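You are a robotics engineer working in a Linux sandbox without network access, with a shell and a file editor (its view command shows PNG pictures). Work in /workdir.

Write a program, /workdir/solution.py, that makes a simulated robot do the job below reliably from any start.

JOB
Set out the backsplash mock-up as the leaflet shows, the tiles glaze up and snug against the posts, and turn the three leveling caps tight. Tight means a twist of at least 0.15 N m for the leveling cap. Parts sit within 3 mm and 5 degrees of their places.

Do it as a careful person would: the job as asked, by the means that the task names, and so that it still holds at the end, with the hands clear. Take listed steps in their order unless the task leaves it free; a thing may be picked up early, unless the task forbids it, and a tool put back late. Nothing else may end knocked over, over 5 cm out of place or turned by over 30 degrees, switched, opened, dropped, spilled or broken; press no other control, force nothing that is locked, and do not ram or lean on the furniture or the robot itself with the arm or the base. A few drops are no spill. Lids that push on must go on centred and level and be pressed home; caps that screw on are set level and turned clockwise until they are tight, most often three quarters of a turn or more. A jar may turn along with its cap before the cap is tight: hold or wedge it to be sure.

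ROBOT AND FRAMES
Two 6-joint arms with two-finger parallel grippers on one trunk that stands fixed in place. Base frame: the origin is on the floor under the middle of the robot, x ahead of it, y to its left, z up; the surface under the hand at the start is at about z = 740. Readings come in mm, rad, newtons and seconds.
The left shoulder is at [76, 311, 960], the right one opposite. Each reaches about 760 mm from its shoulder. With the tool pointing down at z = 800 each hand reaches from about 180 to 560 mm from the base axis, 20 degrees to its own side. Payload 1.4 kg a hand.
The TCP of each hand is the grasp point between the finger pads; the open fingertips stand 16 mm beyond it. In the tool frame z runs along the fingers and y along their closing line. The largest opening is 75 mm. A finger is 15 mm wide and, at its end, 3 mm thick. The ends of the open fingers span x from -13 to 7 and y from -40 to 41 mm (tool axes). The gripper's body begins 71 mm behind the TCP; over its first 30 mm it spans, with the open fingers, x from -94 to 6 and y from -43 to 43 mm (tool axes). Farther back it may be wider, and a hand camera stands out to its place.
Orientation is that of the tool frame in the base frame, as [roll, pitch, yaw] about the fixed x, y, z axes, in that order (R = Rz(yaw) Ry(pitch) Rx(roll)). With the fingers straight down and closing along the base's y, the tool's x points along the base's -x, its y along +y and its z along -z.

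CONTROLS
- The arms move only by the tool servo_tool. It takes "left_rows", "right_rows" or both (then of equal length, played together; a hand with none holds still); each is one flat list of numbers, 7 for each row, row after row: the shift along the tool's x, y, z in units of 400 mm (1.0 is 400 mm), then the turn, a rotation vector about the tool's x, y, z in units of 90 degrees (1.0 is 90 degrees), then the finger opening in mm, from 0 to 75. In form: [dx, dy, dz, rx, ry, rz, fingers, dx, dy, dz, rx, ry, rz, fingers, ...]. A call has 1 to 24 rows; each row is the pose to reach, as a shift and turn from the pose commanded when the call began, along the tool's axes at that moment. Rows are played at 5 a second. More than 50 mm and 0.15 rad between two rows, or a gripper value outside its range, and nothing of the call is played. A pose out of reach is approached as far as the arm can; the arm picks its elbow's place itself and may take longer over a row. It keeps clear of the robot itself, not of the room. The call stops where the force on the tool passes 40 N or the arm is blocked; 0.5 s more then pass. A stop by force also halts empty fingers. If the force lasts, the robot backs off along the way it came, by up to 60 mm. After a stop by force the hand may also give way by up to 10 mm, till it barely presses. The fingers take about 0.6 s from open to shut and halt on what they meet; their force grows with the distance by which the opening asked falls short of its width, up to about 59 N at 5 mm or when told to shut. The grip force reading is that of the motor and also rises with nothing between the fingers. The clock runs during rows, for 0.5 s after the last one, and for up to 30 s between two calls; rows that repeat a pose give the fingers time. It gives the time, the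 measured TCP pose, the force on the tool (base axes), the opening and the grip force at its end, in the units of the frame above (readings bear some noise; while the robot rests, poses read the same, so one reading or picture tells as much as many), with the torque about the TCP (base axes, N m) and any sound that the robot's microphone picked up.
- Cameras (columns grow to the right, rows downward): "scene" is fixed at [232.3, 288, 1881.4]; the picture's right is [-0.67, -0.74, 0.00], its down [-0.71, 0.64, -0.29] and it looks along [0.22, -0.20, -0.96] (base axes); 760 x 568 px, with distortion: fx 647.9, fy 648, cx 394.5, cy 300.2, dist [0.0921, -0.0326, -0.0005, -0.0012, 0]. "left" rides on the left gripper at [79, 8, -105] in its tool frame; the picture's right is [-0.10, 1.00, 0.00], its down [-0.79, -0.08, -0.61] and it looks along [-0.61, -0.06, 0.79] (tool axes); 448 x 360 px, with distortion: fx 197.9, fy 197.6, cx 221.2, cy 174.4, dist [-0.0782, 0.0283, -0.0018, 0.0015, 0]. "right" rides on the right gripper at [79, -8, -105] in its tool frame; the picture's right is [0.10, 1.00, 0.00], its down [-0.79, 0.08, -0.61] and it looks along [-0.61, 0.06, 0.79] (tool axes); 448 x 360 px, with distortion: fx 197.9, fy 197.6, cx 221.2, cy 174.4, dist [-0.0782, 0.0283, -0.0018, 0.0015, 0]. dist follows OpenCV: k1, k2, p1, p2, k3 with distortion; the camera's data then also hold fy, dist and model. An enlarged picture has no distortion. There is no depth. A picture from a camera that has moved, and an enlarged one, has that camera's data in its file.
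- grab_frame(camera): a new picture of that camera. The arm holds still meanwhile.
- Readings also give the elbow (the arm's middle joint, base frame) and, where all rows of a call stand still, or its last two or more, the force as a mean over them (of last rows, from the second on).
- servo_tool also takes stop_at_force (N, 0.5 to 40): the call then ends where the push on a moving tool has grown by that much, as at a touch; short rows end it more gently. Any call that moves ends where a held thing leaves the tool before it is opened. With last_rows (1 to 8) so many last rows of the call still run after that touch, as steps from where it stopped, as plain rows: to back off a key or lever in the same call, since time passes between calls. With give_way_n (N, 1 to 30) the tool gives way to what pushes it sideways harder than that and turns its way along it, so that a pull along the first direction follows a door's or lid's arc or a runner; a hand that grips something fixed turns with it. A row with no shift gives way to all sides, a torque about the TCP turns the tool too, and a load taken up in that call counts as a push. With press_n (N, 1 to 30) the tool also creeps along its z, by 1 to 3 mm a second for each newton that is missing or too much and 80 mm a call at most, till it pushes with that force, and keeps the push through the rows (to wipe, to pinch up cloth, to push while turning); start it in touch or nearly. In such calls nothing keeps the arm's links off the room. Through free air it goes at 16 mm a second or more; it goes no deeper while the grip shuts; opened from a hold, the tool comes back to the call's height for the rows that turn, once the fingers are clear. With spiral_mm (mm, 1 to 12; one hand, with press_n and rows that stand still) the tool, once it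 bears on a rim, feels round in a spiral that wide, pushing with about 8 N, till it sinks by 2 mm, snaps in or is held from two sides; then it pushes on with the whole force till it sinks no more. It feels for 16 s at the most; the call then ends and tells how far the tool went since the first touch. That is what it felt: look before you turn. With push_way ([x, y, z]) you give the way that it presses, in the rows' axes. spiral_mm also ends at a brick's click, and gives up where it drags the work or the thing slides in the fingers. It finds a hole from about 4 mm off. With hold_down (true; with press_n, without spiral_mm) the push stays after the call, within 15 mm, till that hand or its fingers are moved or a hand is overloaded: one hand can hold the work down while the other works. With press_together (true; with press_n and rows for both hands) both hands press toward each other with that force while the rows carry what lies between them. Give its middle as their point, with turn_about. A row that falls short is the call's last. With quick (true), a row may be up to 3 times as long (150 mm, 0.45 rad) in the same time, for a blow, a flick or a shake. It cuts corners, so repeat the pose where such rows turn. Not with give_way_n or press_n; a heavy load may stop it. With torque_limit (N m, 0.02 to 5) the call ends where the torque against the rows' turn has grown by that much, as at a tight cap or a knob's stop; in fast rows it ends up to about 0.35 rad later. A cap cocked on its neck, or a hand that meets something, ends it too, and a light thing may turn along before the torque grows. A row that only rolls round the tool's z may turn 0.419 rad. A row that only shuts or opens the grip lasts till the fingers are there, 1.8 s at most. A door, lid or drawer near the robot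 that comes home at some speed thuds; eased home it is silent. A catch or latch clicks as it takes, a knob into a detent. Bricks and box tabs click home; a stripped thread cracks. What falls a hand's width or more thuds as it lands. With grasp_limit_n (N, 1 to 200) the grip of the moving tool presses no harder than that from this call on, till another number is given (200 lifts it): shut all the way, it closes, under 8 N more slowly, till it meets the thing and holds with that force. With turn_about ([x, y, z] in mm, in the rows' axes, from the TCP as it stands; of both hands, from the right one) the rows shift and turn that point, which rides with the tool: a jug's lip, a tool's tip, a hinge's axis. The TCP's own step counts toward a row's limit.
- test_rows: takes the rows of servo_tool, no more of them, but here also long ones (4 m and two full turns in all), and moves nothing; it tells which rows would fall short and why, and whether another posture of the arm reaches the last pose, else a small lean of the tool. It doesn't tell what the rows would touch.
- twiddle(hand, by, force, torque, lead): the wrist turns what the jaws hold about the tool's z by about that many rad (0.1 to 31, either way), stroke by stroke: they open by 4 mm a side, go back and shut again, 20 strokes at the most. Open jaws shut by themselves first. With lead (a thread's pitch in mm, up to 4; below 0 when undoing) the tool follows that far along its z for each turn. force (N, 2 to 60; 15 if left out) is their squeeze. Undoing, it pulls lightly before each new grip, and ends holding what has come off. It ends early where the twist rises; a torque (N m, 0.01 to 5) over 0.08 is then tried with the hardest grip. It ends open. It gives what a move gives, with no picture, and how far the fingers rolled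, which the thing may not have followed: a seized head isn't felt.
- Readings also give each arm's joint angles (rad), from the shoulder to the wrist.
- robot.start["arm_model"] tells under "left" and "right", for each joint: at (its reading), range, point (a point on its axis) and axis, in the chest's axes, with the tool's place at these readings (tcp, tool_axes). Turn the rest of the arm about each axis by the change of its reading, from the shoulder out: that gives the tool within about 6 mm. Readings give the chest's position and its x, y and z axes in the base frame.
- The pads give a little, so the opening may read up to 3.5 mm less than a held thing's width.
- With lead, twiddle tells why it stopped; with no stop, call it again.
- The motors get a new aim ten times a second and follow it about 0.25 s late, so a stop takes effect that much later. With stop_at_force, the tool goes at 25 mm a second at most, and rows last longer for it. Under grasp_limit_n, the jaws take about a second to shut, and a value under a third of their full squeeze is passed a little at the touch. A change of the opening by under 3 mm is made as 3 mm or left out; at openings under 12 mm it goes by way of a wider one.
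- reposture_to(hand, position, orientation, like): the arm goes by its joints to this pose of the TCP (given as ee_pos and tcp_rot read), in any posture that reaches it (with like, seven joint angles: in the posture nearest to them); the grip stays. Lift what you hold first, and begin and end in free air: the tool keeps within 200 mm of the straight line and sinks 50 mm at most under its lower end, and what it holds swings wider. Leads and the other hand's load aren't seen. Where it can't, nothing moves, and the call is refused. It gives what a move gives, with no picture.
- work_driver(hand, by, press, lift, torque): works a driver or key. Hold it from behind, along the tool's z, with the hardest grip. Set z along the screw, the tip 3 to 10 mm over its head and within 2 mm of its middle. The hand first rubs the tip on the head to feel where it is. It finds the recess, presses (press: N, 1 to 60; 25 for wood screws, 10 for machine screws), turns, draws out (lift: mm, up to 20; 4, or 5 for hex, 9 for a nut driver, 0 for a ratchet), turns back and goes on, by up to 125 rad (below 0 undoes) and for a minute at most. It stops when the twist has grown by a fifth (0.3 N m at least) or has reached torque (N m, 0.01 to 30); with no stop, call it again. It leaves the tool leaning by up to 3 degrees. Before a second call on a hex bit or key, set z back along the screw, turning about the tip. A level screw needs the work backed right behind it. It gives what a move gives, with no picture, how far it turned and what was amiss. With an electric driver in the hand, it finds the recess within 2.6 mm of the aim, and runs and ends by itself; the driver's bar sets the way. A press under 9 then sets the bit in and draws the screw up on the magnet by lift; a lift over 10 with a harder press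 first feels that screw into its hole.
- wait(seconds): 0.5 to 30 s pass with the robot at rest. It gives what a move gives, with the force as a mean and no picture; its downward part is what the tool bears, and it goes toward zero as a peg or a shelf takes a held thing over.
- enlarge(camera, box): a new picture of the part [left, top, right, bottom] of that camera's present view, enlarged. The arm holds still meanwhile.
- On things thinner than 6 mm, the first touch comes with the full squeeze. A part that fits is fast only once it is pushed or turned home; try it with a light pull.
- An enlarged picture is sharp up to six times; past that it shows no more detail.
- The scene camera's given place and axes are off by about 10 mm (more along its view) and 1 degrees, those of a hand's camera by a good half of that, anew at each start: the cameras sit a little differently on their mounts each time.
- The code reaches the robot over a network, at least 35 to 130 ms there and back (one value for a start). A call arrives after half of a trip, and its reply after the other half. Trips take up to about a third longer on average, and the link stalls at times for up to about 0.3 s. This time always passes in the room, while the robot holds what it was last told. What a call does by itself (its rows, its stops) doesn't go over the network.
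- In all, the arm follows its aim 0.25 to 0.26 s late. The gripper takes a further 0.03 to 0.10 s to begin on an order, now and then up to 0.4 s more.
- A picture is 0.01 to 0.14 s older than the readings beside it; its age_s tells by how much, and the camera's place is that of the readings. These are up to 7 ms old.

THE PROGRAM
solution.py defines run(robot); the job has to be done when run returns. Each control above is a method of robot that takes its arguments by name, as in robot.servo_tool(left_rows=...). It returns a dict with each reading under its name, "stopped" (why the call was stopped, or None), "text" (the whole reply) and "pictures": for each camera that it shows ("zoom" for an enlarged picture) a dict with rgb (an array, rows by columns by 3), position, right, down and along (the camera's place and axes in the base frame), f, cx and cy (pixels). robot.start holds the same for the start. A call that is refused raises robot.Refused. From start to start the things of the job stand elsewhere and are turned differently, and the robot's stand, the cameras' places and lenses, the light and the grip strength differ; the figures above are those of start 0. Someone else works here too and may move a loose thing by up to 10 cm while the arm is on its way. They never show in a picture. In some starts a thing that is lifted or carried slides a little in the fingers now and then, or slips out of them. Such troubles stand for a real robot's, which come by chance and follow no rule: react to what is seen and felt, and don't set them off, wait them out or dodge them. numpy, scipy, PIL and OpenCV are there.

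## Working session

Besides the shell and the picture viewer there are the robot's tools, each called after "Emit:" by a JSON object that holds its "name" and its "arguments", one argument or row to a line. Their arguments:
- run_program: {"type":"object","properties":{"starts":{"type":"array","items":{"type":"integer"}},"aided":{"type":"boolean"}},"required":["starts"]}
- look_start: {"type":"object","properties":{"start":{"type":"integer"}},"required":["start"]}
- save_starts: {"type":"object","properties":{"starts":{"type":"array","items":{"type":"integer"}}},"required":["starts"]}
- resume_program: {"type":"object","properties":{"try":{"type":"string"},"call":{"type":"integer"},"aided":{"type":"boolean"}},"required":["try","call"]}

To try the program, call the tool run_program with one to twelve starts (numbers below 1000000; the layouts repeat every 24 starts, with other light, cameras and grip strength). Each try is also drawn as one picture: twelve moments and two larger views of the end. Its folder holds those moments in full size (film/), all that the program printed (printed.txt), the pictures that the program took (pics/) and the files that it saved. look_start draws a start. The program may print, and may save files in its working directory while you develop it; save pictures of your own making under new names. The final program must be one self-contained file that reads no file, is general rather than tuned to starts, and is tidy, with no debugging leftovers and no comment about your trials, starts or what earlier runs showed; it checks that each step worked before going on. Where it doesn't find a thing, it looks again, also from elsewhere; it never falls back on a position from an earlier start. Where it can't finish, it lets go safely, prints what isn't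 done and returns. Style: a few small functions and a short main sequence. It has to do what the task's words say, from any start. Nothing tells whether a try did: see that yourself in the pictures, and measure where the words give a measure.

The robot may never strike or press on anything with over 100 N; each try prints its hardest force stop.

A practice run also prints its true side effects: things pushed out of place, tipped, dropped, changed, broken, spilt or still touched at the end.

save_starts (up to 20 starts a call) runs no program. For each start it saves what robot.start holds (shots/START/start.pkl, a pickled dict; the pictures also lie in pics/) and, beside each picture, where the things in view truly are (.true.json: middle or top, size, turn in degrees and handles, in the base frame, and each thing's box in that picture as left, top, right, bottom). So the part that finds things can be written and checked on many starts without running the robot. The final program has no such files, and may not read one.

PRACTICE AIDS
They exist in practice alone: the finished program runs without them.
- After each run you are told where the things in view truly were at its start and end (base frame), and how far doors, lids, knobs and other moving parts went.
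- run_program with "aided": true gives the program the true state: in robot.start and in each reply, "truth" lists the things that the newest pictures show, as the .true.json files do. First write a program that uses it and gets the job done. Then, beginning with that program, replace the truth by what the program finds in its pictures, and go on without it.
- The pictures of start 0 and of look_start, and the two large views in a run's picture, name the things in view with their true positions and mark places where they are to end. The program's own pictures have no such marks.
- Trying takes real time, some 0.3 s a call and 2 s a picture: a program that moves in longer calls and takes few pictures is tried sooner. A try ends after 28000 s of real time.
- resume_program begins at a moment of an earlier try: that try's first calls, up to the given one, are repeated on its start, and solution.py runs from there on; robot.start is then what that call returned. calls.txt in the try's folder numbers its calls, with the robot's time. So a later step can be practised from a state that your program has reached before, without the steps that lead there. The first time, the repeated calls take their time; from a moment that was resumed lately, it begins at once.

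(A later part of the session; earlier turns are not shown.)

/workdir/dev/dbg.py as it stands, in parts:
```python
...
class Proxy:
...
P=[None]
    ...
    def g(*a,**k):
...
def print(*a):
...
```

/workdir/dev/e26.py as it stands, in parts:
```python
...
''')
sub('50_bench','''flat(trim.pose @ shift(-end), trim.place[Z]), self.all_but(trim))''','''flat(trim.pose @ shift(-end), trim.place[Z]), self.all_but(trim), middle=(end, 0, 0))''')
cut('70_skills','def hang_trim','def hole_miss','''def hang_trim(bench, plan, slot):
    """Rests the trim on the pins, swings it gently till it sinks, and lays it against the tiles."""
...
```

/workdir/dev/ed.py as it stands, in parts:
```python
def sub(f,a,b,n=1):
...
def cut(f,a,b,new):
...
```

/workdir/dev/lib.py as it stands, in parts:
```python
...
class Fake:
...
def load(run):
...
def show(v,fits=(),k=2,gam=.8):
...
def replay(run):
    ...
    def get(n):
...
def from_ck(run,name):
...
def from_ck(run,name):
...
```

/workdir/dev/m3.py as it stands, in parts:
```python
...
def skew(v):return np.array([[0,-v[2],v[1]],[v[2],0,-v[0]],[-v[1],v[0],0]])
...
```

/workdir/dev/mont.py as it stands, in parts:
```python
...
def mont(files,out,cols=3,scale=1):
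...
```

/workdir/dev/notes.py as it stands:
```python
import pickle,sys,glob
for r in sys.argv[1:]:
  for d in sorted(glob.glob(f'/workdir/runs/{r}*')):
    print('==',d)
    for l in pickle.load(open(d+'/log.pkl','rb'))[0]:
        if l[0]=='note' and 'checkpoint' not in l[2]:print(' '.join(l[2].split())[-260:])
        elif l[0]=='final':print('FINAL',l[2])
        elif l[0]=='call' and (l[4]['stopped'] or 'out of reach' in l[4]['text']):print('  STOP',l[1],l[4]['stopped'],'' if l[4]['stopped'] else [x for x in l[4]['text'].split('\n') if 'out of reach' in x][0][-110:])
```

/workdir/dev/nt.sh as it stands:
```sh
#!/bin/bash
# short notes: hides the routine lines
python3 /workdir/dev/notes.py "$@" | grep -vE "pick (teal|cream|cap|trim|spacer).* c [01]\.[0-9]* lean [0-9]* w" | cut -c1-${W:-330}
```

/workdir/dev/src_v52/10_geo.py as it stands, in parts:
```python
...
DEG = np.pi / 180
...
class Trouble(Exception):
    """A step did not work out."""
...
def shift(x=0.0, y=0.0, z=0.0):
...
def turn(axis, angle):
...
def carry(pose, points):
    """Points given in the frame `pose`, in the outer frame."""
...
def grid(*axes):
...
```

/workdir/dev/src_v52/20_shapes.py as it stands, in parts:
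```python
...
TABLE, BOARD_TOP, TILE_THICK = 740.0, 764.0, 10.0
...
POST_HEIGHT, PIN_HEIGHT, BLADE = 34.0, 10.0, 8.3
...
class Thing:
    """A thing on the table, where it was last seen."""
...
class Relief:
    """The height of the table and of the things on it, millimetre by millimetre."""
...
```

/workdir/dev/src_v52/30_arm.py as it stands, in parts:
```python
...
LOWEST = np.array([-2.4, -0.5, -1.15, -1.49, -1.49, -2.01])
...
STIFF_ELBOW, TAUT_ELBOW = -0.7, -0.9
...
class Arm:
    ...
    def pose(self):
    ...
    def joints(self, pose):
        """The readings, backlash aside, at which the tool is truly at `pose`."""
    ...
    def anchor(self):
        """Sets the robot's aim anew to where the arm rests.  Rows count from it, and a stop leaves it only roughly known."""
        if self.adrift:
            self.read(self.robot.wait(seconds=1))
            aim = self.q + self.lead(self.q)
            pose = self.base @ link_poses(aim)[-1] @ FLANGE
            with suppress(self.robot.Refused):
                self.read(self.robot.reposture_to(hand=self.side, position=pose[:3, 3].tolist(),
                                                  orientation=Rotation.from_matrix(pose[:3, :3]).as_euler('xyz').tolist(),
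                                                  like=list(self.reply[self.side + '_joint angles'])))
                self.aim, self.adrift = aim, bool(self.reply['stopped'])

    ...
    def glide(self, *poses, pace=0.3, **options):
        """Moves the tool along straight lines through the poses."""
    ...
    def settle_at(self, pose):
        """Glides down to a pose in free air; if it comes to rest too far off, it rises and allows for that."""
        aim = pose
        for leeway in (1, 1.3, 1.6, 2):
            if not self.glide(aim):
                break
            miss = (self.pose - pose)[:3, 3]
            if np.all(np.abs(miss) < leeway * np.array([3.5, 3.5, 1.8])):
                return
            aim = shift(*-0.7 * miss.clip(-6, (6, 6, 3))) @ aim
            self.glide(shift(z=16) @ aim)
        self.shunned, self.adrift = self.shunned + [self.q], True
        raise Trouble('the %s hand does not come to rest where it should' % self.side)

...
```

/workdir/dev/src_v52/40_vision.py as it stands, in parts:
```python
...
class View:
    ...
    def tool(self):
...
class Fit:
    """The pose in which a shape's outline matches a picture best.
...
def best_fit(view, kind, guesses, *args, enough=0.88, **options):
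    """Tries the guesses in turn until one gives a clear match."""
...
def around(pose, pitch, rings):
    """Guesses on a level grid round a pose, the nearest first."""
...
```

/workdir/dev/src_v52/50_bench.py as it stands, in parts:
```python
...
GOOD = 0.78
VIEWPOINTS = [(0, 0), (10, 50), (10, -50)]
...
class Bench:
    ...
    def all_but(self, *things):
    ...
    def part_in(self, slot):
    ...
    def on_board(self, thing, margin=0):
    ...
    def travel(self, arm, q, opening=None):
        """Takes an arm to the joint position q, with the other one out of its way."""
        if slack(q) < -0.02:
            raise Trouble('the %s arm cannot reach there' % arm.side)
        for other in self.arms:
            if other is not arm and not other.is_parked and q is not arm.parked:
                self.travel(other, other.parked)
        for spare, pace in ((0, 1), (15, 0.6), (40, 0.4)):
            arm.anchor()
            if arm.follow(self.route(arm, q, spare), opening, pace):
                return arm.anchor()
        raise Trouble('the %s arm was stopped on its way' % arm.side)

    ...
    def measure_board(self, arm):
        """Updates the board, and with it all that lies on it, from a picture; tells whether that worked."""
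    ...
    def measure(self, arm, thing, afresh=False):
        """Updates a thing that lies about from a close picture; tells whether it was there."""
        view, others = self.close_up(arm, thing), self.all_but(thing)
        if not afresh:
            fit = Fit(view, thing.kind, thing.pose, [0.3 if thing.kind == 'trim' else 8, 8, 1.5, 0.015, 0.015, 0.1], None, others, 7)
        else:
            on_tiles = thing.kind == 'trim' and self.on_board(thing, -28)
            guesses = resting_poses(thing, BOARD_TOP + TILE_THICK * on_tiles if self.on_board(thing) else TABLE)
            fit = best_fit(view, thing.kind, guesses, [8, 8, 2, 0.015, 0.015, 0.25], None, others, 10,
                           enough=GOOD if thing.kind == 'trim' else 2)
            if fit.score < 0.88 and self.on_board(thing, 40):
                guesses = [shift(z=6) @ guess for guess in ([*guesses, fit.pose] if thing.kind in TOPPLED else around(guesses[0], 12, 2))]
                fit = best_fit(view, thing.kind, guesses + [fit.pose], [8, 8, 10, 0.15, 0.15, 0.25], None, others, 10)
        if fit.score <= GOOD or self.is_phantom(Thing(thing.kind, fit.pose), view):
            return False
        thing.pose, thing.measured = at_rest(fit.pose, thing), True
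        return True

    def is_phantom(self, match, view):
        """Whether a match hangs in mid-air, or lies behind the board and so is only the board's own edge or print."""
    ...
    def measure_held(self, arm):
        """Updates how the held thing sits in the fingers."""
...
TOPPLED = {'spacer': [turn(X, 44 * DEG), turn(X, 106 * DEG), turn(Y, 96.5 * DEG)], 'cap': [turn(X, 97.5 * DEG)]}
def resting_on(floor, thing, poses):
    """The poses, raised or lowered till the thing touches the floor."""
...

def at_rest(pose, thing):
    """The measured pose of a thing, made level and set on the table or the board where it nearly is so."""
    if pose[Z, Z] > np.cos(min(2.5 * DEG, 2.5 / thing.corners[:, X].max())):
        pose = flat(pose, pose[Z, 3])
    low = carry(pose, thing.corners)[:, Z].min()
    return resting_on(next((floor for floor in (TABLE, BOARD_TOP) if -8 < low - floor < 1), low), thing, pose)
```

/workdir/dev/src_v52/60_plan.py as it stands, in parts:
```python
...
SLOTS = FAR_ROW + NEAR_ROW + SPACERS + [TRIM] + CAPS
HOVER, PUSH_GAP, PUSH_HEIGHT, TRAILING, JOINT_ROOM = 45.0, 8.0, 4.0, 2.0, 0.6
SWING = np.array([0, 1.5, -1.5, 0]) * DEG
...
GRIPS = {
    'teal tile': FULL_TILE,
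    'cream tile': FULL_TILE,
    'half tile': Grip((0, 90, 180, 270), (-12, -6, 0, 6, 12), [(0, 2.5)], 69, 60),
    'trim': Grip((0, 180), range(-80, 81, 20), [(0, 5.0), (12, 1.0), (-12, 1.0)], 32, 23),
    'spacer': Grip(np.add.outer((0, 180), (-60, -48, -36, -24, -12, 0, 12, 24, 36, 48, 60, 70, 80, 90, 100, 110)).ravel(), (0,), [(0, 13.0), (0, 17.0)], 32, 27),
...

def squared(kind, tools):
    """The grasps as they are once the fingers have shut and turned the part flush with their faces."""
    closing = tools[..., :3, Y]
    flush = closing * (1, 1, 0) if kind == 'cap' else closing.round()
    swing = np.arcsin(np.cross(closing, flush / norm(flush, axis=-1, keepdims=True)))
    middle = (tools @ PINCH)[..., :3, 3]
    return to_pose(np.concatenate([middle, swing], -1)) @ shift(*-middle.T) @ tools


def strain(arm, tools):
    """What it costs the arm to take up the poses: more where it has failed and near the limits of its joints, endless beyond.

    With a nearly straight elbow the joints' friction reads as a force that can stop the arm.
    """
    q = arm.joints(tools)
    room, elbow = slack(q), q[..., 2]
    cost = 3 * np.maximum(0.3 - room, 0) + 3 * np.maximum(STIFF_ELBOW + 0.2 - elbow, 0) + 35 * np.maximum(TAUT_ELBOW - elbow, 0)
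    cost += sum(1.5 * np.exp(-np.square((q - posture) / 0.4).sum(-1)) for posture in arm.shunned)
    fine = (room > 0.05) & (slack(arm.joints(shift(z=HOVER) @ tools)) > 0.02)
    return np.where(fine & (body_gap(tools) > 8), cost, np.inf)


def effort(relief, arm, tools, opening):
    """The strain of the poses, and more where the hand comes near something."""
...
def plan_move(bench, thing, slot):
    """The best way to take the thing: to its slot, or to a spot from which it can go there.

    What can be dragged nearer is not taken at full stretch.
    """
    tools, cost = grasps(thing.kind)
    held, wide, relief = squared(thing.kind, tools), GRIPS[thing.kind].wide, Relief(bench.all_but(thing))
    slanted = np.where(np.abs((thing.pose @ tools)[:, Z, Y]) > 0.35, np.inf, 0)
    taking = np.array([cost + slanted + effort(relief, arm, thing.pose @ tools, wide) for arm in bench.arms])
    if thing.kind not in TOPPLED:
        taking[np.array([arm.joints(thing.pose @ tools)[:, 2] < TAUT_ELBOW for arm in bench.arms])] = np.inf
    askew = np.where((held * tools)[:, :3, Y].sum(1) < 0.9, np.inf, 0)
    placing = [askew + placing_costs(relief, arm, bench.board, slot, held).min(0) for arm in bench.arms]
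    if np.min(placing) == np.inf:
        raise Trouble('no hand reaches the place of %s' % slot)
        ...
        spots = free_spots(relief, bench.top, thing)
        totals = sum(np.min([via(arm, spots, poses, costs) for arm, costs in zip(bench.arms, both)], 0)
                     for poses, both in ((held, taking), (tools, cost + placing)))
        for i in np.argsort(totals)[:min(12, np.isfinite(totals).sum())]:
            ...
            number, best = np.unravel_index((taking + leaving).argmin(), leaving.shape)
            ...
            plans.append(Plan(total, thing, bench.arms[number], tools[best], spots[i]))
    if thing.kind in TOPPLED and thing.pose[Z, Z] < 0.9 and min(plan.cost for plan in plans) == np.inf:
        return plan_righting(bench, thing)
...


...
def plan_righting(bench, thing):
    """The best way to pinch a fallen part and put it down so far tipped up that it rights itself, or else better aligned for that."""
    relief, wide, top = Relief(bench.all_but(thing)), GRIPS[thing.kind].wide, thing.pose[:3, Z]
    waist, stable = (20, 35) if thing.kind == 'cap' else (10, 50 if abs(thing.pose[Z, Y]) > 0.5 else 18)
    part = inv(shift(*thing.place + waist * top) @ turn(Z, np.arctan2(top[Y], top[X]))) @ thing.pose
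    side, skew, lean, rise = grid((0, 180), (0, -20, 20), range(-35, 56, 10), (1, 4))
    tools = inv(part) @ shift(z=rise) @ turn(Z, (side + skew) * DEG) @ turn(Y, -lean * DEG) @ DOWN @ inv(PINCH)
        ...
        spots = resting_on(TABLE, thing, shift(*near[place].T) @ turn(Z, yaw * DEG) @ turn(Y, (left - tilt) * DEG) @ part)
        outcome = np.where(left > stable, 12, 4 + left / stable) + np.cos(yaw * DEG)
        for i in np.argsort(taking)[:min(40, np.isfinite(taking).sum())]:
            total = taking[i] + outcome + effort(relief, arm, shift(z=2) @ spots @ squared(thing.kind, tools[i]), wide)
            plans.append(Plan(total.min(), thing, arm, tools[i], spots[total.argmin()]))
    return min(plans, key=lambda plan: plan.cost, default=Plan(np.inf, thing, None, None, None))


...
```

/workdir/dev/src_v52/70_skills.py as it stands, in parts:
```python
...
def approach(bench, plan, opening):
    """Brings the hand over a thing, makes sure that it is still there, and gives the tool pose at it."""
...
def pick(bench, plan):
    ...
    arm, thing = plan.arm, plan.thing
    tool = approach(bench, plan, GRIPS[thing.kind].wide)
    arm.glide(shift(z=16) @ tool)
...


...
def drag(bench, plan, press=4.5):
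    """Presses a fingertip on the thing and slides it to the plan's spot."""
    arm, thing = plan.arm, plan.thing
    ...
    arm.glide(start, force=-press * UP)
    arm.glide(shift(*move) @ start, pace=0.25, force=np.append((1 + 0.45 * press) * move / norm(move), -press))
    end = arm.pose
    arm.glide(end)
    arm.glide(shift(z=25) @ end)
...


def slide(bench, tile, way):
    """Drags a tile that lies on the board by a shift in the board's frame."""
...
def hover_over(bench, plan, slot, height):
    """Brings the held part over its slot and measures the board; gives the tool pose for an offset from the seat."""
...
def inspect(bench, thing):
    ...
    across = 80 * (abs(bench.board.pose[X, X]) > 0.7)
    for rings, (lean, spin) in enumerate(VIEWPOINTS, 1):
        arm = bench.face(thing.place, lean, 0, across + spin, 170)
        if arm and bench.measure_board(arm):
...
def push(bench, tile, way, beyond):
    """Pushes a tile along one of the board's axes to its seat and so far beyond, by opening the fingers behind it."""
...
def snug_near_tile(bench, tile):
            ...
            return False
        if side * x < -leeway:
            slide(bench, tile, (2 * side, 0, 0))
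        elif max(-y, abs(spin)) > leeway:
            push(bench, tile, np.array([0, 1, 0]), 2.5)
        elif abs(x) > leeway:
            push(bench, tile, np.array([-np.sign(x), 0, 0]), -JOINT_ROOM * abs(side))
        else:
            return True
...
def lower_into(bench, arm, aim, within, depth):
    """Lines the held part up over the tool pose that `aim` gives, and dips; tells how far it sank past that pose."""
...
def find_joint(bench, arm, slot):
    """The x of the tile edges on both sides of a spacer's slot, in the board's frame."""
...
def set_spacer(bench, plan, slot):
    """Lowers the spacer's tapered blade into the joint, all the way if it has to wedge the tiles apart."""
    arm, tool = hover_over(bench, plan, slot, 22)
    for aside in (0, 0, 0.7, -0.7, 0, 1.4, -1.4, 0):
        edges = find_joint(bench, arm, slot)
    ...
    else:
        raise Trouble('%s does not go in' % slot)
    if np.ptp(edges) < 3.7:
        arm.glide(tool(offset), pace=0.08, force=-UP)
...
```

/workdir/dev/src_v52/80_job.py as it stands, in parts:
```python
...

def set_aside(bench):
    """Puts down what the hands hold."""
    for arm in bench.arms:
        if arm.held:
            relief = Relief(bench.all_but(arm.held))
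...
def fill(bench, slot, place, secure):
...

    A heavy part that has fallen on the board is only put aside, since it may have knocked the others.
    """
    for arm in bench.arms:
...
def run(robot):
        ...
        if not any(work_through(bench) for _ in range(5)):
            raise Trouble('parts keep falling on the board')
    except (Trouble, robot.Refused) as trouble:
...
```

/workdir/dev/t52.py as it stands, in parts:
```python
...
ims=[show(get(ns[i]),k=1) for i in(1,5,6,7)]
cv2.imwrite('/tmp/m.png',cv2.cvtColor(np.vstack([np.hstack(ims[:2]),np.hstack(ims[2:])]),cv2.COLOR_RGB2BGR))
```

```bash
cd /workdir/dev; cat > t67.py <<'E'
import pickle,glob,sys,re,numpy as np
R=[];P=[]
for d in sorted(sum([glob.glob(f'/workdir/runs/{r}_*') for r in sys.argv[1:]],[])):
    try:L=pickle.load(open(d+'/log.pkl','rb'))[0]
    except Exception:continue
    N=[l[2] for l in L if l[0]=='note'];num=lambda s:[float(x) for x in re.findall(r'-?\d+\.?\d*',s)]
    k=0
    for a,b in zip(N,N[1:]):
        if 'find_joint' in a and 'lower_into' in b:
            e=num(a.split('find_joint')[1]);v=num(b.split('lower_into')[1])
            if len(e)==2:R.append((e[1]-e[0],v[0],v[1]-np.mean(e),k,np.sign(e[0])));k=0 if v[0]>2.4 else k+1
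    for a,b,c in zip(N,N[1:],N[2:]):
        if 'inspect teal' in a and re.search(r'push \[-?1',b) and 'inspect teal' in c and '-27' in a and a.split(']')[1]==c.split(']')[1]:
            u=num(a.split(']')[1]+a.split(']')[2]);w=num(c.split(']')[1]+c.split(']')[2]);s=np.sign(u[0]);P.append((s*u[2],s*w[2]))
R=np.array(R);P=np.array(P)
for lo,hi in((0,3),(3,3.5),(3.5,4),(4,4.5),(4.5,5),(5,5.5),(5.5,20)):
    m=(R[:,0]>=lo)&(R[:,0]<hi);f=m&(R[:,3]==0);print(lo,hi,m.sum(),'ok %.2f'%(R[m,1]>2.4).mean(),'first',f.sum(),'%.2f'%(R[f,1]>2.4).mean())
f=R[:,1]<=2.4;print('fail height',np.percentile(R[f,1],[1,10,50,90,99]))
print('miss fail',np.percentile(R[f,2],[5,25,50,75,95]),'ok',np.percentile(R[~f,2],[5,25,50,75,95]))
m=P[:,0]>3;print(m.sum(),np.percentile(P[m,1],[2,10,25,50,75,90,98]));print((~m).sum(),np.percentile(P[~m,1],[2,10,25,50,75,90,98]))
E
python3 t67.py 046 047 050 051 054; W=170 ./nt.sh 054_start106 | tail -14
```

```text
0 3 7 ok 0.43 first 6 0.50
3 3.5 17 ok 0.59 first 7 0.57
3.5 4 52 ok 0.44 first 26 0.58
4 4.5 60 ok 0.72 first 44 0.86
4.5 5 46 ok 0.76 first 34 0.76
5 5.5 34 ok 0.62 first 20 0.65
5.5 20 53 ok 0.85 first 43 0.86
fail height [-3.0944 -2.38   -1.61   -0.412   1.0816]
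miss fail [-2.65 -1.55 -0.6   0.9   1.96] ok [-1.755  -0.7     0.45    1.0625  1.95  ]
100 [-0.804 -0.5   -0.125  0.3    0.8    1.22   1.906]
32 [-0.5  -0.39  0.    0.7   1.4   1.69  1.8 ]
[375 t712] lower_into -2.08 [ 52.5 -29.4 12.1] [-0.1 0.2 -0.2]
[379 t714] find_joint [49.6 53.7]
[388 t726] lower_into -1.13 [ 52.8 -29.1 11.1] [-0. -0.2 0.1]
[392 t728] find_joint [49.6 53.7]
[401 t741] lower_into -1.53 [ 52.4 -30.4 11.5] [-0.8 0.2 -0. ]
[405 t743] find_joint [48.8 53.8]
[413 t753] lower_into 3.25 [ 49.3 -30.7 6.7] [-0.3 0.5 0.3]
[419 t761] inspect cream tile [ 0. -27.] [-1.5 -0.3 0. -0.3] true-me None
[422 t764] inspect teal tile [-104. -27.] [-0.2 -0.3 0.1 -0.3] true-me None
[432 t780] drag teal tile l to [447.6 176.5] got [440. 190.9]
[435 t783] inspect cream tile [ 0. -27.] [-1.4 0. 0.1 -0.3] true-me None
[446 t807] TROUBLE the teal tile is not to be seen in its place
[449 t809] inspect cream tile [ 0. -27.] [-1.3 -0.2 0. -0.2] true-me None
^^^^^^^^ File "solution.py", line 2012, in g r=f(*a,**k);note(name,*show(r,*a));return r File "solution.py", line 1566, in inspect arm = bench.face(thing.place, lean, 0, 
```

```bash
cd /workdir/dev; cat src/40_vision.py src/42_map.py; cat ed.py; grep -n "def around" -A8 src/*.py
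```

```text
# ---------------------------------------------------------------- pictures and edge fitting

PICTURE = np.array([448, 360])


class View:
    """A picture from a hand camera, enlarged round a point if one is given."""

    def __init__(self, arm, point=None, zoom=1.0):
        self.arm, self.q, self.sense, self.width = arm, arm.q, arm.sense, arm.width
        half = PICTURE / zoom / 2
        middle = half
        if point is not None:
            x, y, z = carry(inv(self.pose), [point])[0]
            camera = arm.robot.start['pictures'][arm.side]
            middle = np.array([camera['cx'], camera['cy']]) + camera['f'] * np.array([x, y]) / max(z, 1)
        middle = np.clip(middle, half, PICTURE - half)
        crop = np.append(middle - half, middle + half).round().astype(int).tolist()
        picture = arm.robot.enlarge(camera=arm.side, box=crop)['pictures']['zoom']
        self.rgb = picture['rgb'].astype(np.float32)
        self.f, self.centre = picture['f'], np.array([picture['cx'], picture['cy']])

    @property
    def tool(self):
        return self.arm.true_pose(self.q, self.sense)

    @property
    def pose(self):
        return self.tool @ self.arm.camera

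    def pixels(self, points):
        """Where points given in the camera's frame show."""
        return self.centre + self.f * points[..., :2] / np.maximum(points[..., 2:], 1)

    def shows(self, points, others=(), margin=2.0, hidden_by=1.0):
        """Which points given in the camera's frame are in the picture with nothing in front."""
        pixels = self.pixels(points)
        seen = np.all((pixels > 3) & (pixels < PICTURE - 4), 1) & (points[:, 2] > 20)
        starts = points * (1 - 4 / norm(points, axis=1, keepdims=True))
        screens = [(self.arm.camera, finger_solids(self.width) + HAND_BODY, margin)]
        screens += [(inv(thing.pose) @ self.pose, thing.solids, hidden_by) for thing in others]
        for camera, solids, grown in screens:
            for solid in solids:
                seen[seen] = ~solid.hides(carry(camera, starts[seen]), camera[:3, 3], grown)
        return seen


def sample_lines(ends, spacing):
    """Points along lines, the direction at each, and the number of its line."""
    way = ends[:, 1] - ends[:, 0]
    counts = np.ceil(norm(way, axis=1) / spacing).astype(int)
    line = np.repeat(np.arange(len(ends)), counts)
    share = np.concatenate([(np.arange(count) + 0.5) / count for count in counts])
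    return ends[line, 0] + share[:, None] * way[line], way[line] / norm(way[line], axis=1, keepdims=True), line


def outline(solids, eye, spacing):
    """Points on the silhouette of solids, with directions that have the inside on their left."""
    found = []
    for solid in solids:
        facing = ((eye - solid.edges[:, :1]) * solid.edges[:, 2:]).sum(2) > 0
        rim = solid.edges[facing[:, 0] != facing[:, 1]]
        points, ways, _ = sample_lines(rim[:, :2], spacing)
        ways *= np.sign((np.cross(ways, points - eye) * (solid.corners.mean(0) - points)).sum(1))[:, None]
        free = np.ones(len(points), bool)
        for other in solids:
            if other is not solid:
                free &= ~other.hides(2 * points - eye, eye, 0.2)
        found.append(np.hstack([points, ways])[free])
    return np.hsplit(np.vstack(found), 2)


def trace_edges(view, image, points, ways, radius, thin):
    """Looks across each expected edge, or thin dark line, for the real one."""
    pixels = view.pixels(points)
    along = view.pixels(points + 0.2 * ways) - pixels
    along /= norm(along, axis=1, keepdims=True) + 1e-9
    inward = np.column_stack([along[:, 1], -along[:, 0]])
    step = max(0.25, radius / 16)
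    offsets = np.arange(-radius - 12 * step, radius + 12.5 * step, step)
    profile = 0
    for aside in (-1.5, 0, 1.5):
        spots = ((pixels + aside * along)[:, None] + offsets[:, None] * inward[:, None]).astype(np.float32)
        profile = profile + cv2.remap(image, spots, None, cv2.INTER_CUBIC, borderMode=cv2.BORDER_REPLICATE) / 3
    response = np.where(thin[:, None], 40 * gaussian_filter1d(profile, 3.5, order=2), 10 * gaussian_filter1d(profile, 3.5, order=1))
    peak = (response * np.exp(-0.5 * (offsets / radius) ** 2))[:, 12:-12].argmax(1) + 12
    rows = np.arange(len(peak))
    for _ in range(3):
        peak += np.sign(response[rows, peak + 1] - response[rows, peak - 1]).astype(int) * (
            np.maximum(response[rows, peak + 1], response[rows, peak - 1]) > response[rows, peak])
    before, strength, after = (response[rows, peak + k] for k in (-1, 0, 1))
    bend = np.minimum(before - 2 * strength + after, -1e-9)
    found = offsets[peak] + step * np.clip((before - after) / (2 * bend), -1, 1)
    return pixels + found[:, None] * inward, inward, strength


def pixel_rates(view, points, normals, pivot):
    """How fast points move along image normals when they shift and turn with `pivot`."""
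    pull = np.column_stack([normals, -(normals * points[:, :2]).sum(1) / points[:, 2]]) * view.f / points[:, 2:]
    return np.hstack([pull @ pivot[:3, :3], np.cross(points - pivot[:3, 3], pull) @ pivot[:3, :3]])


FOCUS = shift(z=130)


def sight_edges(view, kind, seen, offset, others, radius, scale):
    """Points on the outline of a shape that sits at `offset` in the frame `seen`, and where the picture has them."""
    power, tint, solids = LOOKS[kind]
    if kind == 'trim' and (view.pose @ seen)[Z, Y] > 0.7:
        solids = [TRIM_SIDE]
    points, ways = outline(solids, inv(seen @ offset)[:3, 3], max(0.7, 3.5 / scale))
    thin = np.zeros(len(points), bool)
    if kind == 'board' and radius < 7 * scale:
        marks = sample_lines(PRINTED_LINES, 3.5 / scale)
        points, ways = np.vstack([points, marks[0]]), np.vstack([ways, marks[1]])
        thin = np.append(thin, np.ones(len(marks[0]), bool))
    points, ways = carry(offset, points), ways @ offset[:3, :3].T
    keep = view.shows(carry(seen, points), others, 2.0 + 0.3 * radius / scale, 3.0 if kind == 'board' else 0.3)
    if keep.sum() < 12:
        return None
    points, ways, thin = points[keep], ways[keep], thin[keep]
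    image = (((view.rgb + 10) / 120) ** power - 1) @ np.float32(tint) / power
    goals, normals, strength = trace_edges(view, image, carry(seen, points), ways @ seen[:3, :3].T, radius, thin)
    trust = np.clip(strength / np.where(thin, 0.04, 0.12), 0, 1) ** 2 * np.where(thin | (kind != 'board'), 1, 0.3)
    return points, ways, thin, goals, normals, strength, trust


class Fit:
    """The pose in which a shape's outline matches a picture best.

    `spread` tells how far the guess may be off, as shifts and turns in the frame `pivot`.
    `landmarks` are things that are fixed to the shape, and `middle` is the point of it that is looked at.
    """

    def __init__(self, view, kind, guess, spread, pivot=None, others=(), search=6.0, landmarks=(), middle=(0, 0, 0)):
        self.view = view
        camera = view.pose
        pivot = inv(camera) @ (flat(guess, guess[2, 3]) if pivot is None else pivot)
        lever = inv(pivot) @ inv(camera) @ guess
        step, self.seen, self.score = np.zeros(6), pivot @ lever, 0.0
        scale = view.f / max(abs(1.2 * inv(self.seen)[Z, 3] if kind == 'board' else carry(self.seen, [middle])[0, Z]), 60)
        finest = max(1.5, 0.7 * scale)
        for radius in [r for r in search * scale * 0.6 ** np.arange(8) if r > finest] + [finest, finest]:
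            sights = [sight_edges(view, part.kind, self.seen, inv(guess) @ part.pose, others, radius, scale)
                      for part in [Thing(kind, guess), *landmarks]]
            if not sights[0]:
                return
            points, ways, thin, goals, normals, strength, trust = map(np.concatenate, zip(*filter(None, sights)))
            for k in range(6):
                placed = carry(self.seen, points)
                miss = ((goals - view.pixels(placed)) * normals).sum(1)
                sigma = max(0.3 * finest, 0.5 * radius * 0.75 ** k)
                weight = trust / (1 + (miss / sigma) ** 2 / 2) ** 2 / sigma ** 2 / 4
                rates = pixel_rates(view, placed, normals, pivot @ shift(*step[:3]))
                stiffness = np.diag(1 / np.square(spread))
                step += np.linalg.solve(rates.T * weight @ rates + stiffness, rates.T @ (weight * miss) - stiffness @ step)
                self.seen = pivot @ to_pose(step) @ lever
        rates = pixel_rates(view, placed, normals, FOCUS)
        self.information = rates.T * weight @ rates
        self.hits = (np.abs(miss) < finest) & (strength > np.where(thin, 0.015, 0.05))
        side = np.round(np.arctan2(ways[:, 1], ways[:, 0]) / (90 * DEG)) % 4 + 4 * thin
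        side[len(sights[0][0]):] = -1
        fewest = 9 if kind == 'trim' else 4
        merit = self.hits * (1 - 0.3 * np.abs(miss) / finest)
        self.score = float(np.mean([merit[side == k].mean() for k in range(8) if (side == k).sum() > fewest] or 0))
        self.points = points

    @property
    def pose(self):
        return self.view.pose @ self.seen


def best_fit(view, kind, guesses, *args, enough=0.88, **options):
    """Tries the guesses in turn until one gives a clear match."""
    fits = []
    for guess in guesses:
        fits.append(Fit(view, kind, guess, *args, **options))
        if fits[-1].score > enough:
            break
    return max(fits, key=lambda fit: fit.score)


def around(pose, pitch, rings):
    """Guesses on a level grid round a pose, the nearest first."""
    x, y = grid(*[pitch * np.arange(-rings, rings + 1)] * 2)
    order = np.argsort(np.hypot(x, y))
    return shift(x[order], y[order]) @ pose


def face(x, y, z):
    return box((-x, x), (-y, y), (z - 0.05, z))


# How each thing stands out: a power and a mix of red, green and blue that is high inside, and its outline.
LOOKS = {
    'board': (2.0, (0, 0.25, 0.5), [face(184.7, 79.7, 0)]),
    'teal tile': (1.5, (-0.7, 0.7, 0.7), [face(49.8, 24.8, 9.9)]),
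    'cream tile': (3.0, (0.25, 0.25, 0), [face(49.8, 24.8, 9.9)]),
    'half tile': (3.0, (0.25, 0.25, 0), [face(23.8, 24.8, 9.9)]),
    'trim': (3.0, (0, 0.25, 0.25), [face(173.9, 6.87, 11)]),
    'spacer': (1.0, (0, 1, -1), SHAPES['spacer']),
    'cap': (1.0, (1, -1, 0), SHAPES['cap']),
}
TRIM_SIDE = box((-173.9, 173.9), (6.95, 7), (0.1, 10.9))


# ---------------------------------------------------------------- a map of the table

CELL = 2.0
MAP = np.stack(np.meshgrid(np.arange(150, 850, CELL), np.arange(-780, 780, CELL), 11, indexing='ij'), -1)[:, :, 0]
TABLE_COLOUR = np.array([0.24, 0.21, 4.38])


def colours(view):
    """Redness, yellowness and brightness against the brown of the table, and where the hand leaves them in view."""
    red, green, blue = np.log(view.rgb + 8).transpose(2, 0, 1)
    image = np.dstack([red - green, green - blue, green])
    brown = np.all(np.abs(image - TABLE_COLOUR) < (0.1, 0.11, 0.55), 2)
    image -= np.median(image[brown], 0) if brown.mean() > 0.05 else TABLE_COLOUR
    rows, columns = grid(np.arange(1.5, PICTURE[1], 4), np.arange(1.5, PICTURE[0], 4))
    rays = np.column_stack([(np.column_stack([columns, rows]) - view.centre) / view.f, np.ones(len(rows))])
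    free = cv2.resize(np.uint8(view.shows(400 * rays, margin=6)).reshape(PICTURE[::-1] // 4), red.shape[::-1])
    return np.dstack([image * free[..., None], free]).astype(np.float32)


def mosaic(views, floor):
    """The colours of what lies on a level, from above, blended so that near and steep views count most."""
    total = np.zeros(MAP.shape[:2] + (4,))
    for view in views:
        camera = view.pose
        points = carry(inv(camera), MAP + floor * UP)
        steepness = (camera[2, 3] - floor) / norm(points, axis=2)
        weight = steepness ** 8 * (points[..., 2] > 30) * (steepness > 0.4)
        total += weight[..., None] * cv2.remap(colours(view), view.pixels(points).astype(np.float32), None, cv2.INTER_LINEAR)
    return (total[..., :3] / np.where(total[..., 3:] > 0, total[..., 3:], np.nan)).transpose(2, 0, 1)


def patches(mask, finest):
    """The outlines, in the table's frame, of the patches of a mask that are at least so many cells wide."""
    mask = cv2.morphologyEx(np.uint8(mask), cv2.MORPH_OPEN, np.ones((finest, finest)))
    contours = cv2.findContours(mask, cv2.RETR_EXTERNAL, cv2.CHAIN_APPROX_NONE)[0]
    return [np.float32(MAP[contour[:, 0, 1], contour[:, 0, 0], :2]) for contour in contours]


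def prism(outline, low, high):
    corners = cv2.approxPolyDP(cv2.convexHull(outline), 5, True)[:, 0]
    return Solid([(x, y, z) for x, y in corners for z in (low, high)])


def spot_things(views, floor, known=()):
    """The things on a level whose colour and size show in the views, apart from the known ones."""
    red, yellow, bright = mosaic(views, floor)
    pale = (red + yellow < -0.22) & (red > -0.3)
    found = []
    for kind, mask, lengths, widths in (
            ('board', pale & (bright > 0.2), (310, 430), (125, 210)),
            ('teal tile', (red < -0.3) & (yellow < -0.1), (82, 125), (38, 72)),
            ('cream tile', pale & (bright > 0.66), (84, 116), (38, 64)),
            ('half tile', pale & (bright > 0.66), (39, 62), (37, 60)),
            ('trim', (red + yellow < -0.25) & (bright > 0.66), (310, 375), (6, 28)),
            ('spacer', (yellow - red > 0.3) & (yellow > 0.1) & (bright > 0.2), (14, 55), (11, 40)),
            ('cap', (red > 0.12) & (red + yellow > 0.25), (28, 85), (24, 55)),
            ('block', (yellow - red > 0.08) & (red > -0.16) & (yellow < 0.22) & (bright > 0.35), (60, 120), (28, 70))):
        mask = cv2.morphologyEx(np.uint8(mask), cv2.MORPH_CLOSE, np.ones((5, 5) if kind == 'block' else (1, 1)))
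        for tile in known:
            if 'tile' in tile.kind and tile.slot and kind not in ('spacer', 'cap'):
                cells = (carry(tile.pose, tile.corners) - MAP[0, 0])[:, 1::-1] / CELL
                cv2.fillConvexPoly(mask, cv2.convexHull(np.int32(cells.round())), 0)
        for patch in patches(mask, 21 if kind == 'board' else 3):
            middle, size, angle = cv2.minAreaRect(patch)
            pose = shift(*middle, BOARD_TOP if kind == 'board' else floor) @ turn(Z, (angle + 90 * (size[1] > size[0])) * DEG)
            sized = lengths[0] < max(size) + CELL < lengths[1] and widths[0] < min(size) + CELL < widths[1]
            if (sized and cv2.contourArea(patch) > 0.55 * size[0] * size[1]
                    and all(norm(thing.place[:2] - middle) > 24 for thing in known if thing.kind == kind)
                    and all(thing.solids[0].depth(pose[:3, 3] + 9 * UP) < 0 for thing in known if thing.kind == 'leaflet')):
                found.append(Thing(kind, pose))
    return found


def spot_fallen_trim(views, board):
    """The trim, if it lies on the tiles: the long white bar there that stands out best from both its sides."""
    red, yellow, bright = mosaic(views, BOARD_TOP + TILE_THICK)
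    white = np.float32((red + yellow < -0.25) & (red > -0.3) & (bright > 0.66))
    steps = np.arange(-360, 361, CELL)
    points, (contrast, found) = np.transpose(grid(steps, steps, [0])), (0.5, [])
    for angle in np.arange(0, 180, 1.5) * DEG:
        spots = carry(turn(Z, angle), points).reshape(len(steps), -1, 3)
        cells = (carry(board, spots) - MAP[0, 0])[..., 1::-1] / CELL
        bar = cv2.blur(cv2.remap(white, np.float32(cells), None, cv2.INTER_LINEAR), (3, int(340 / CELL)))
        ridge = (bar - np.maximum(np.roll(bar, 8, 1), np.roll(bar, -8, 1))) * np.all(np.abs(spots) < (215, 110, 1), -1)
        if ridge.max() > contrast:
            contrast = ridge.max()
            found = [Thing('trim', board @ shift(*spots.reshape(-1, 3)[ridge.argmax()]) @ turn(Z, angle) @ shift(z=TILE_THICK))]
    return found


def read_map(views):
    """The table top, and the things on it."""
    red, yellow, bright = mosaic(views, TABLE)
    brown = (np.abs(red) < 0.11) & (np.abs(yellow) < 0.16) & (bright < 0.4)
    top = prism(max(patches(brown, 15), key=cv2.contourArea), 0, 2000)
    leaflets = [Thing('leaflet', np.eye(4), [prism(patch, TABLE, TABLE + 300)])
                for patch in patches((red + yellow < -0.2) | (red + yellow > 0.25), 11)
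                if patch[:, 0].max() > 800 and patch[:, 0].min() > 600 and np.ptp(patch[:, 1]) > 150]
    return top, leaflets + [thing for thing in spot_things(views, TABLE, leaflets) if top.depth(thing.place) > 10]
def sub(f,a,b,n=1):
    f='/workdir/dev/'+(f if '/' in f or not f[0].isdigit() else 'src/'+f.replace('.py','')+'.py')
    s=open(f).read(); assert s.count(a)==n,(f,a,s.count(a))
    open(f,'w').write(s.replace(a,b))
def cut(f,a,b,new):
    f='/workdir/dev/'+(f if '/' in f or not f[0].isdigit() else 'src/'+f.replace('.py','')+'.py')
    s=open(f).read(); i=s.index(a); j=s.index(b,i+1) if b else len(s)
    open(f,'w').write(s[:i]+new+s[j:])
src/40_vision.py:184:def around(pose, pitch, rings):
src/40_vision.py-185-    """Guesses on a level grid round a pose, the nearest first."""
src/40_vision.py-186-    x, y = grid(*[pitch * np.arange(-rings, rings + 1)] * 2)
src/40_vision.py-187-    order = np.argsort(np.hypot(x, y))
src/40_vision.py-188-    return shift(x[order], y[order]) @ pose
src/40_vision.py-189-
src/40_vision.py-190-
src/40_vision.py-191-def face(x, y, z):
src/40_vision.py-192-    return box((-x, x), (-y, y), (z - 0.05, z))
```

```bash
cd /workdir/dev; cat > t68.py <<'E'
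from lib import *
import time
run=sys.argv[1];L,CK,get=replay(run);b=from_ck(run,sys.argv[2]);ims=[];lab=[]
for n in range(int(sys.argv[3]),int(sys.argv[4])):
    F=[l for l in L if l[0]=='fit' and l[1]==n and l[2]=='teal tile']
    if not F:continue
    v=get(n);g=F[0][5];t=Thing('teal tile',g);t0=time.time()
    middle=shift(z=5)
    tips=np.concatenate([turn(X,np.array([0,14,-14,28,-28])*DEG),turn(Y,np.array([9,-9])*DEG)])
    G=resting_on(TABLE,t,g@middle@tips@inv(middle))
    G=np.vstack([around(x,12,1) for x in G])
    G=G[np.argsort(np.tile(np.arange(9),len(tips)),kind='stable')]
    oth=[x for x in b.things if x.slot or x.kind=='board']
    fs=[]
    for x in G:
        fs.append(Fit(v,'teal tile',x,[8,8,10,.15,.15,.25],None,oth,10))
    sc=np.array([f.score for f in fs]);f=fs[sc.argmax()]
    print(n,round(v.f),'was %.2f'%max(l[3] for l in F),'now %.2f'%f.score,'first good',(np.nonzero(sc>.88)[0].tolist() or [None])[:4],'n>.78',(sc>.78).sum(),f.pose[:3,3],'tilt %.0f'%np.degrees(np.arccos(f.pose[2,2])),'low %.1f'%carry(f.pose,t.corners)[:,2].min(),'%.1fs'%(time.time()-t0))
    ims.append(show(v,[f]));lab.append(str(n))
mont(ims[:6],'/tmp/m.png',3,.45,lab)
E
python3 t68.py 054_start109 5 390 442;python3 t68.py 054_start104 4 309 324
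```

```text
391 377 was 0.57 now 0.51 first good [None] n>.78 0 [ 427.77 -102.87  763.62] tilt 20 low 754.2 6.3s
394 378 was 0.54 now 0.75 first good [None] n>.78 0 [371.31 -76.72 757.52] tilt 30 low 744.8 8.3s
400 373 was 0.45 now 0.85 first good [None] n>.78 3 [372.41 -72.6  760.96] tilt 33 low 746.5 8.6s
403 378 was 0.65 now 0.89 first good [4, 11, 39, 53] n>.78 9 [371.31 -75.64 756.38] tilt 35 low 741.8 8.5s
428 479 was 0.74 now 0.83 first good [None] n>.78 13 [370.17 -76.68 757.35] tilt 30 low 744.3 8.3s
431 376 was 0.51 now 0.75 first good [None] n>.78 0 [372.12 -76.9  756.86] tilt 30 low 744.2 8.3s
437 378 was 0.47 now 0.87 first good [None] n>.78 12 [372.86 -72.17 761.59] tilt 34 low 746.8 8.4s
440 376 was 0.66 now 0.88 first good [None] n>.78 9 [371.34 -75.38 756.66] tilt 35 low 741.8 8.3s
311 404 was 0.09 now 0.97 first good [0, 5, 6, 9] n>.78 14 [545.05 320.1  745.33] tilt 6 low 740.0 9.5s
313 382 was 0.03 now 0.98 first good [21, 26, 41, 53] n>.78 4 [544.61 320.29 745.86] tilt 6 low 740.9 8.6s
316 382 was 0.03 now 0.91 first good [22] n>.78 1 [545.24 320.7  745.8 ] tilt 5 low 741.4 8.7s
319 483 was 0.04 now 0.95 first good [5, 21, 22, 26] n>.78 5 [545.4  320.26 745.47] tilt 6 low 740.4 9.3s
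322 382 was 0.03 now 0.98 first good [21, 26, 32, 41] n>.78 4 [544.76 320.61 745.66] tilt 6 low 740.7 8.8s
```

View /tmp/m.png

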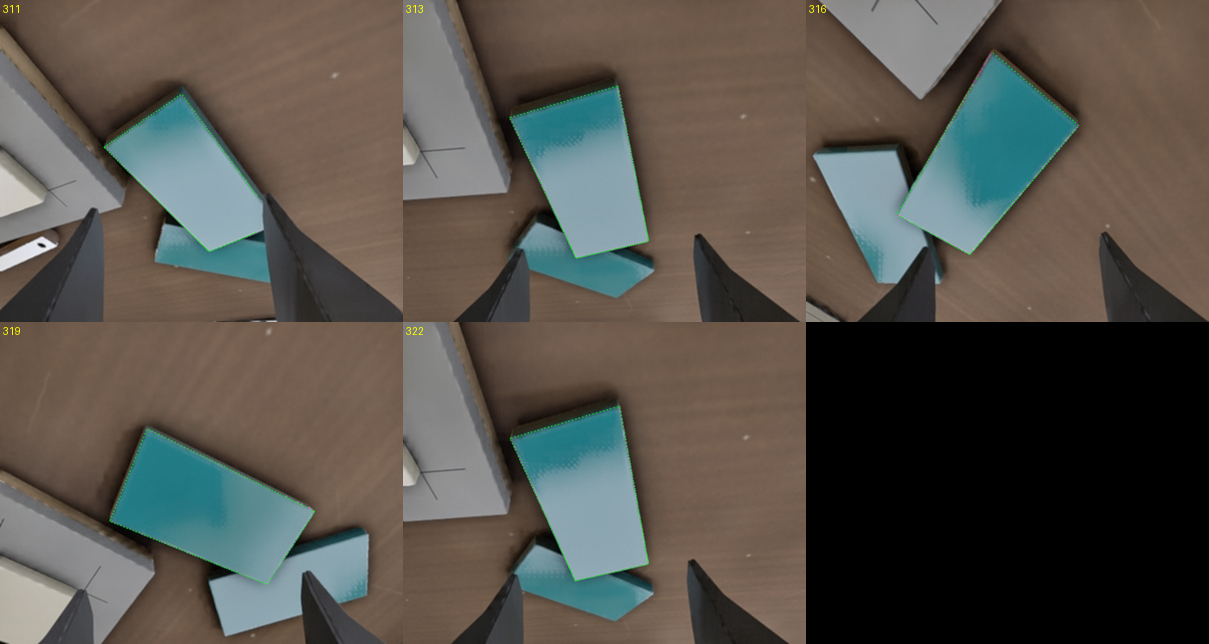

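```bash
cd /workdir/dev; cat > e27.py <<'E'
from ed import *
# A: a stop of one arm resets the aim of the other too
sub('50_bench','''        for spare, pace in ((0, 1), (15, 0.6), (40, 0.4)):
            arm.anchor()
''','''        arm.adrift |= arm.is_parked
        for spare, pace in ((0, 1), (15, 0.6), (40, 0.4)):
            arm.anchor()
''')
sub('30_arm','''"""Sets the robot's aim anew to where the arm rests.  Rows count from it, and a stop leaves it only roughly known."""''',
'''"""Sets the robot's aim anew to where the arm rests.  Rows count from it, and a stop of either arm shifts it."""''')
# B: elbow
sub('60_plan','''    cost = 3 * np.maximum(0.3 - room, 0) + 3 * np.maximum(STIFF_ELBOW + 0.2 - elbow, 0) + 35 * np.maximum(TAUT_ELBOW - elbow, 0)
''','''    cost = 3 * np.maximum(0.3 - room, 0) + (np.maximum(STIFF_ELBOW + 0.27 - elbow, 0) / 0.31) ** 3
''')
sub('30_arm','''        aim = pose
        for leeway in (1, 1.3, 1.6, 2):
            if not self.glide(aim):
''','''        aim = pose
        for leeway in (1, 1.3, 1.6, 2):
            if self.joints(aim)[2] < LOWEST[2] + 0.07 or not self.glide(aim):
''')
# C: lost parts
sub('80_job','''            set_aside(bench)
            if dropped and''','''            set_aside(bench)
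            if not all(bench.part_in(done) for done in bench.done if done is not slot):
                return False
            if dropped and''')
sub('80_job','''    A heavy part that has fallen on the board is only put aside, since it may have knocked the others.
''','''    It breaks off where an earlier part has left its place, or may have, since a heavy part has fallen on the board.
''')
sub('80_job',"parts keep falling on the board","parts keep leaving their places")
sub('70_skills','''    for rings, (lean, spin) in enumerate(VIEWPOINTS, 1):
''','''    for rings, (lean, spin) in zip((1, 3, 5), VIEWPOINTS):
''')
# slides
sub('70_skills','''    arm.glide(shift(*move) @ start, pace=0.25, force=np.append((1 + 0.45 * press) * move / norm(move), -press))
    end = arm.pose
''','''    for pull in (1 + 0.45 * press) * np.array([0.3, 0.65, 1][2 * (norm(move) > 15):]):
        arm.glide(shift(*move) @ start, pace=0.25, force=np.append(pull * move / norm(move), -press))
        end = arm.pose
        if (end - start)[:2, 3] @ move / norm(move) > norm(move) + 1:
            break
''')
sub('70_skills','''"""Presses a fingertip on the thing and slides it to the plan's spot."""''',
'''"""Presses a fingertip on the thing and slides it to the plan's spot; on a short way the pull rises by steps."""''')
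# joints
sub('60_plan','45.0, 8.0, 4.0, 2.0, 0.6','45.0, 8.0, 4.0, 2.0, 1.4')
sub('70_skills','''        if side * x < -leeway:
            slide(bench, tile, (2 * side, 0, 0))
''','''        if side * x < -leeway - 1:
            slide(bench, tile, (3 * side, 0, 0))
''')
sub('70_skills','''        elif abs(x) > leeway:
            push(bench, tile, np.array([-np.sign(x), 0, 0]), -JOINT_ROOM * abs(side))
''','''        elif (side * x if side else abs(x)) > leeway + 0.4 * abs(side):
            push(bench, tile, np.array([-np.sign(x), 0, 0]), -JOINT_ROOM * abs(side))
''')
cut('70_skills','''    arm, tool = hover_over(bench, plan, slot, 22)
''','''    else:
        raise Trouble('%s does not go in' % slot)''','''    (arm, tool), rim = hover_over(bench, plan, slot, 22), BLADE
    for aside in (0, 0, 0.7, -0.7, 0, 1.4, -1.4, 0):
        edges = find_joint(bench, arm, slot)
        offset = shift(edges.mean() - slot.seat[X, 3] + aside, np.clip(-0.5 * sum(bench.misses[slot]), -3, 3))
        sunk = lower_into(bench, arm, lambda: tool(offset, rim), (0.35, 1.0, 1.0), 4)
        if sunk > 2.4:
            break
        rim = np.clip(rim - sunk - 1.3, BLADE, BLADE + 2.5)
        arm.glide(tool(offset, 20))
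        bench.measure_held(arm)
        bench.measure_board(arm)
''')
# leaning tiles
sub('50_bench','''            if fit.score < 0.88 and self.on_board(thing, 40):
                guesses = [shift(z=6) @ guess for guess in ([*guesses, fit.pose] if thing.kind in TOPPLED else around(guesses[0], 12, 2))]
                fit = best_fit(view, thing.kind, guesses + [fit.pose], [8, 8, 10, 0.15, 0.15, 0.25], None, others, 10)
        if fit.score <= GOOD or self.is_phantom(Thing(thing.kind, fit.pose), view):
''','''            if fit.score < 0.88 and self.on_board(thing, 40) or fit.score <= GOOD and 'tile' in thing.kind:
                guesses = shift(z=6) @ np.array([*guesses, fit.pose]) if thing.kind in TOPPLED else propped_poses(thing, guesses[0])
                fit = best_fit(view, thing.kind, [*guesses, fit.pose], [8, 8, 10, 0.15, 0.15, 0.25], None, others, 10)
        twins = [other for other in others if other.kind == thing.kind and other.measured and norm(other.place - fit.pose[:3, 3]) < 7]
        if fit.score <= GOOD or twins or self.is_phantom(Thing(thing.kind, fit.pose), view):
''')
sub('50_bench','''def at_rest(pose, thing):''','''def propped_poses(thing, level):
    """The ways in which a flat thing near a level pose may lie on others or, if it is a tile, lean on the board."""
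    slopes = np.vstack([turn(X, np.array([28, -28]) * DEG), turn(Y, np.array([14, -14]) * DEG)])
    leaning = [around(pose, 12, 1) for pose in resting_on(TABLE, thing, level @ slopes) if 'tile' in thing.kind]
    return np.vstack([shift(z=6) @ around(level, 12, 2), *leaning])


def at_rest(pose, thing):''')
E
python3 e27.py
cat > t69.py <<'E'
from lib import *
import time
b=from_ck('054_start96','8') if '8' in pickle.load(open('/workdir/runs/054_start96/log.pkl','rb'))[1] else from_ck('054_start96','7')
t=[x for x in b.things if x.kind=='spacer' and not x.slot][0];print(t.place)
for k,fall in enumerate(TOPPLED['spacer']):
    out=[]
    for yaw in range(0,360,30):
        t.pose=resting_on(TABLE,t,shift(701,-268)@turn(Z,yaw*DEG)@fall);p=plan_righting(b,t)
        out.append('%.0f'%p.cost+('' if p.arm is None else '(%.2f)'%p.arm.joints(t.pose@p.grasp)[2]))
    print(k,' '.join(out))
E
python3 t69.py
```

```text
[ 698.09 -265.03  743.23]
0 inf inf inf 8(-0.68) 7(-0.79) 14(-0.99) inf inf inf 5(-0.53) 4(-0.64) 8(-0.88)
1 inf inf inf 15(-0.71) 14(-0.83) 22(-1.02) inf inf 5(-0.72) 6(-0.50) 4(-0.62) 9(-0.86)
2 15(-0.72) 14(-0.83) 22(-1.02) inf inf 6(-0.72) 7(-0.50) 5(-0.61) 9(-0.86) inf inf inf
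```

```bash
cd /workdir/dev; cat > e28.py <<'E'
from ed import *
sub('60_plan','''def squared(kind, tools):''','''def is_toppled(thing):
    return thing.kind in TOPPLED and thing.pose[Z, Z] < 0.9


def opening_for(thing):
    return GRIPS[thing.kind].wide + 9 * is_toppled(thing)


def squared(kind, tools):''')
sub('60_plan','held, wide, relief = squared(thing.kind, tools), GRIPS[thing.kind].wide, Relief','held, wide, relief = squared(thing.kind, tools), opening_for(thing), Relief')
sub('60_plan','if thing.kind in TOPPLED and thing.pose[Z, Z] < 0.9 and min(','if is_toppled(thing) and min(')
sub('60_plan','relief, wide, top = Relief(bench.all_but(thing)), GRIPS[thing.kind].wide, thing.pose','relief, wide, top = Relief(bench.all_but(thing)), opening_for(thing), thing.pose')
sub('60_plan','grid((0, 180), (0, -20, 20), range(-35, 56, 10), (1, 4))','grid((0, 180), (0, -20, 20, -40, 40, -70, 70, 90), range(-35, 56, 10), (1, 4))')
sub('60_plan','''        outcome = np.where(left > stable, 12, 4 + left / stable) + np.cos(yaw * DEG)
        for i in np.argsort(taking)[:min(40, np.isfinite(taking).sum())]:
            total = taking[i] + outcome + effort(''','''        for i in np.argsort(taking)[:min(40, np.isfinite(taking).sum())]:
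            outcome = np.where(left == tilt, 12, 4 + left / stable if abs(skew[i]) < 30 else np.inf) + np.cos(yaw * DEG)
            total = taking[i] + outcome + effort(''')
sub('70_skills','tool = approach(bench, plan, GRIPS[thing.kind].wide)','tool = approach(bench, plan, opening_for(thing))')
E
python3 e28.py; python3 t69.py
```

```text
[ 698.09 -265.03  743.23]
0 18(-0.60) 18(-0.58) 16(-0.61) 8(-0.68) 7(-0.79) 14(-0.99) 18(-0.60) 19(-0.51) 15(-0.49) 5(-0.53) 4(-0.64) 8(-0.88)
1 19(-0.60) 19(-0.59) 16(-0.63) 15(-0.71) 14(-0.83) 16(-0.65) 19(-0.60) 19(-0.50) 5(-0.72) 6(-0.50) 4(-0.62) 9(-0.86)
2 15(-0.72) 14(-0.83) 16(-0.65) 18(-0.60) 19(-0.50) 6(-0.72) 7(-0.50) 5(-0.61) 9(-0.86) 18(-0.60) 18(-0.59) 16(-0.63)
```

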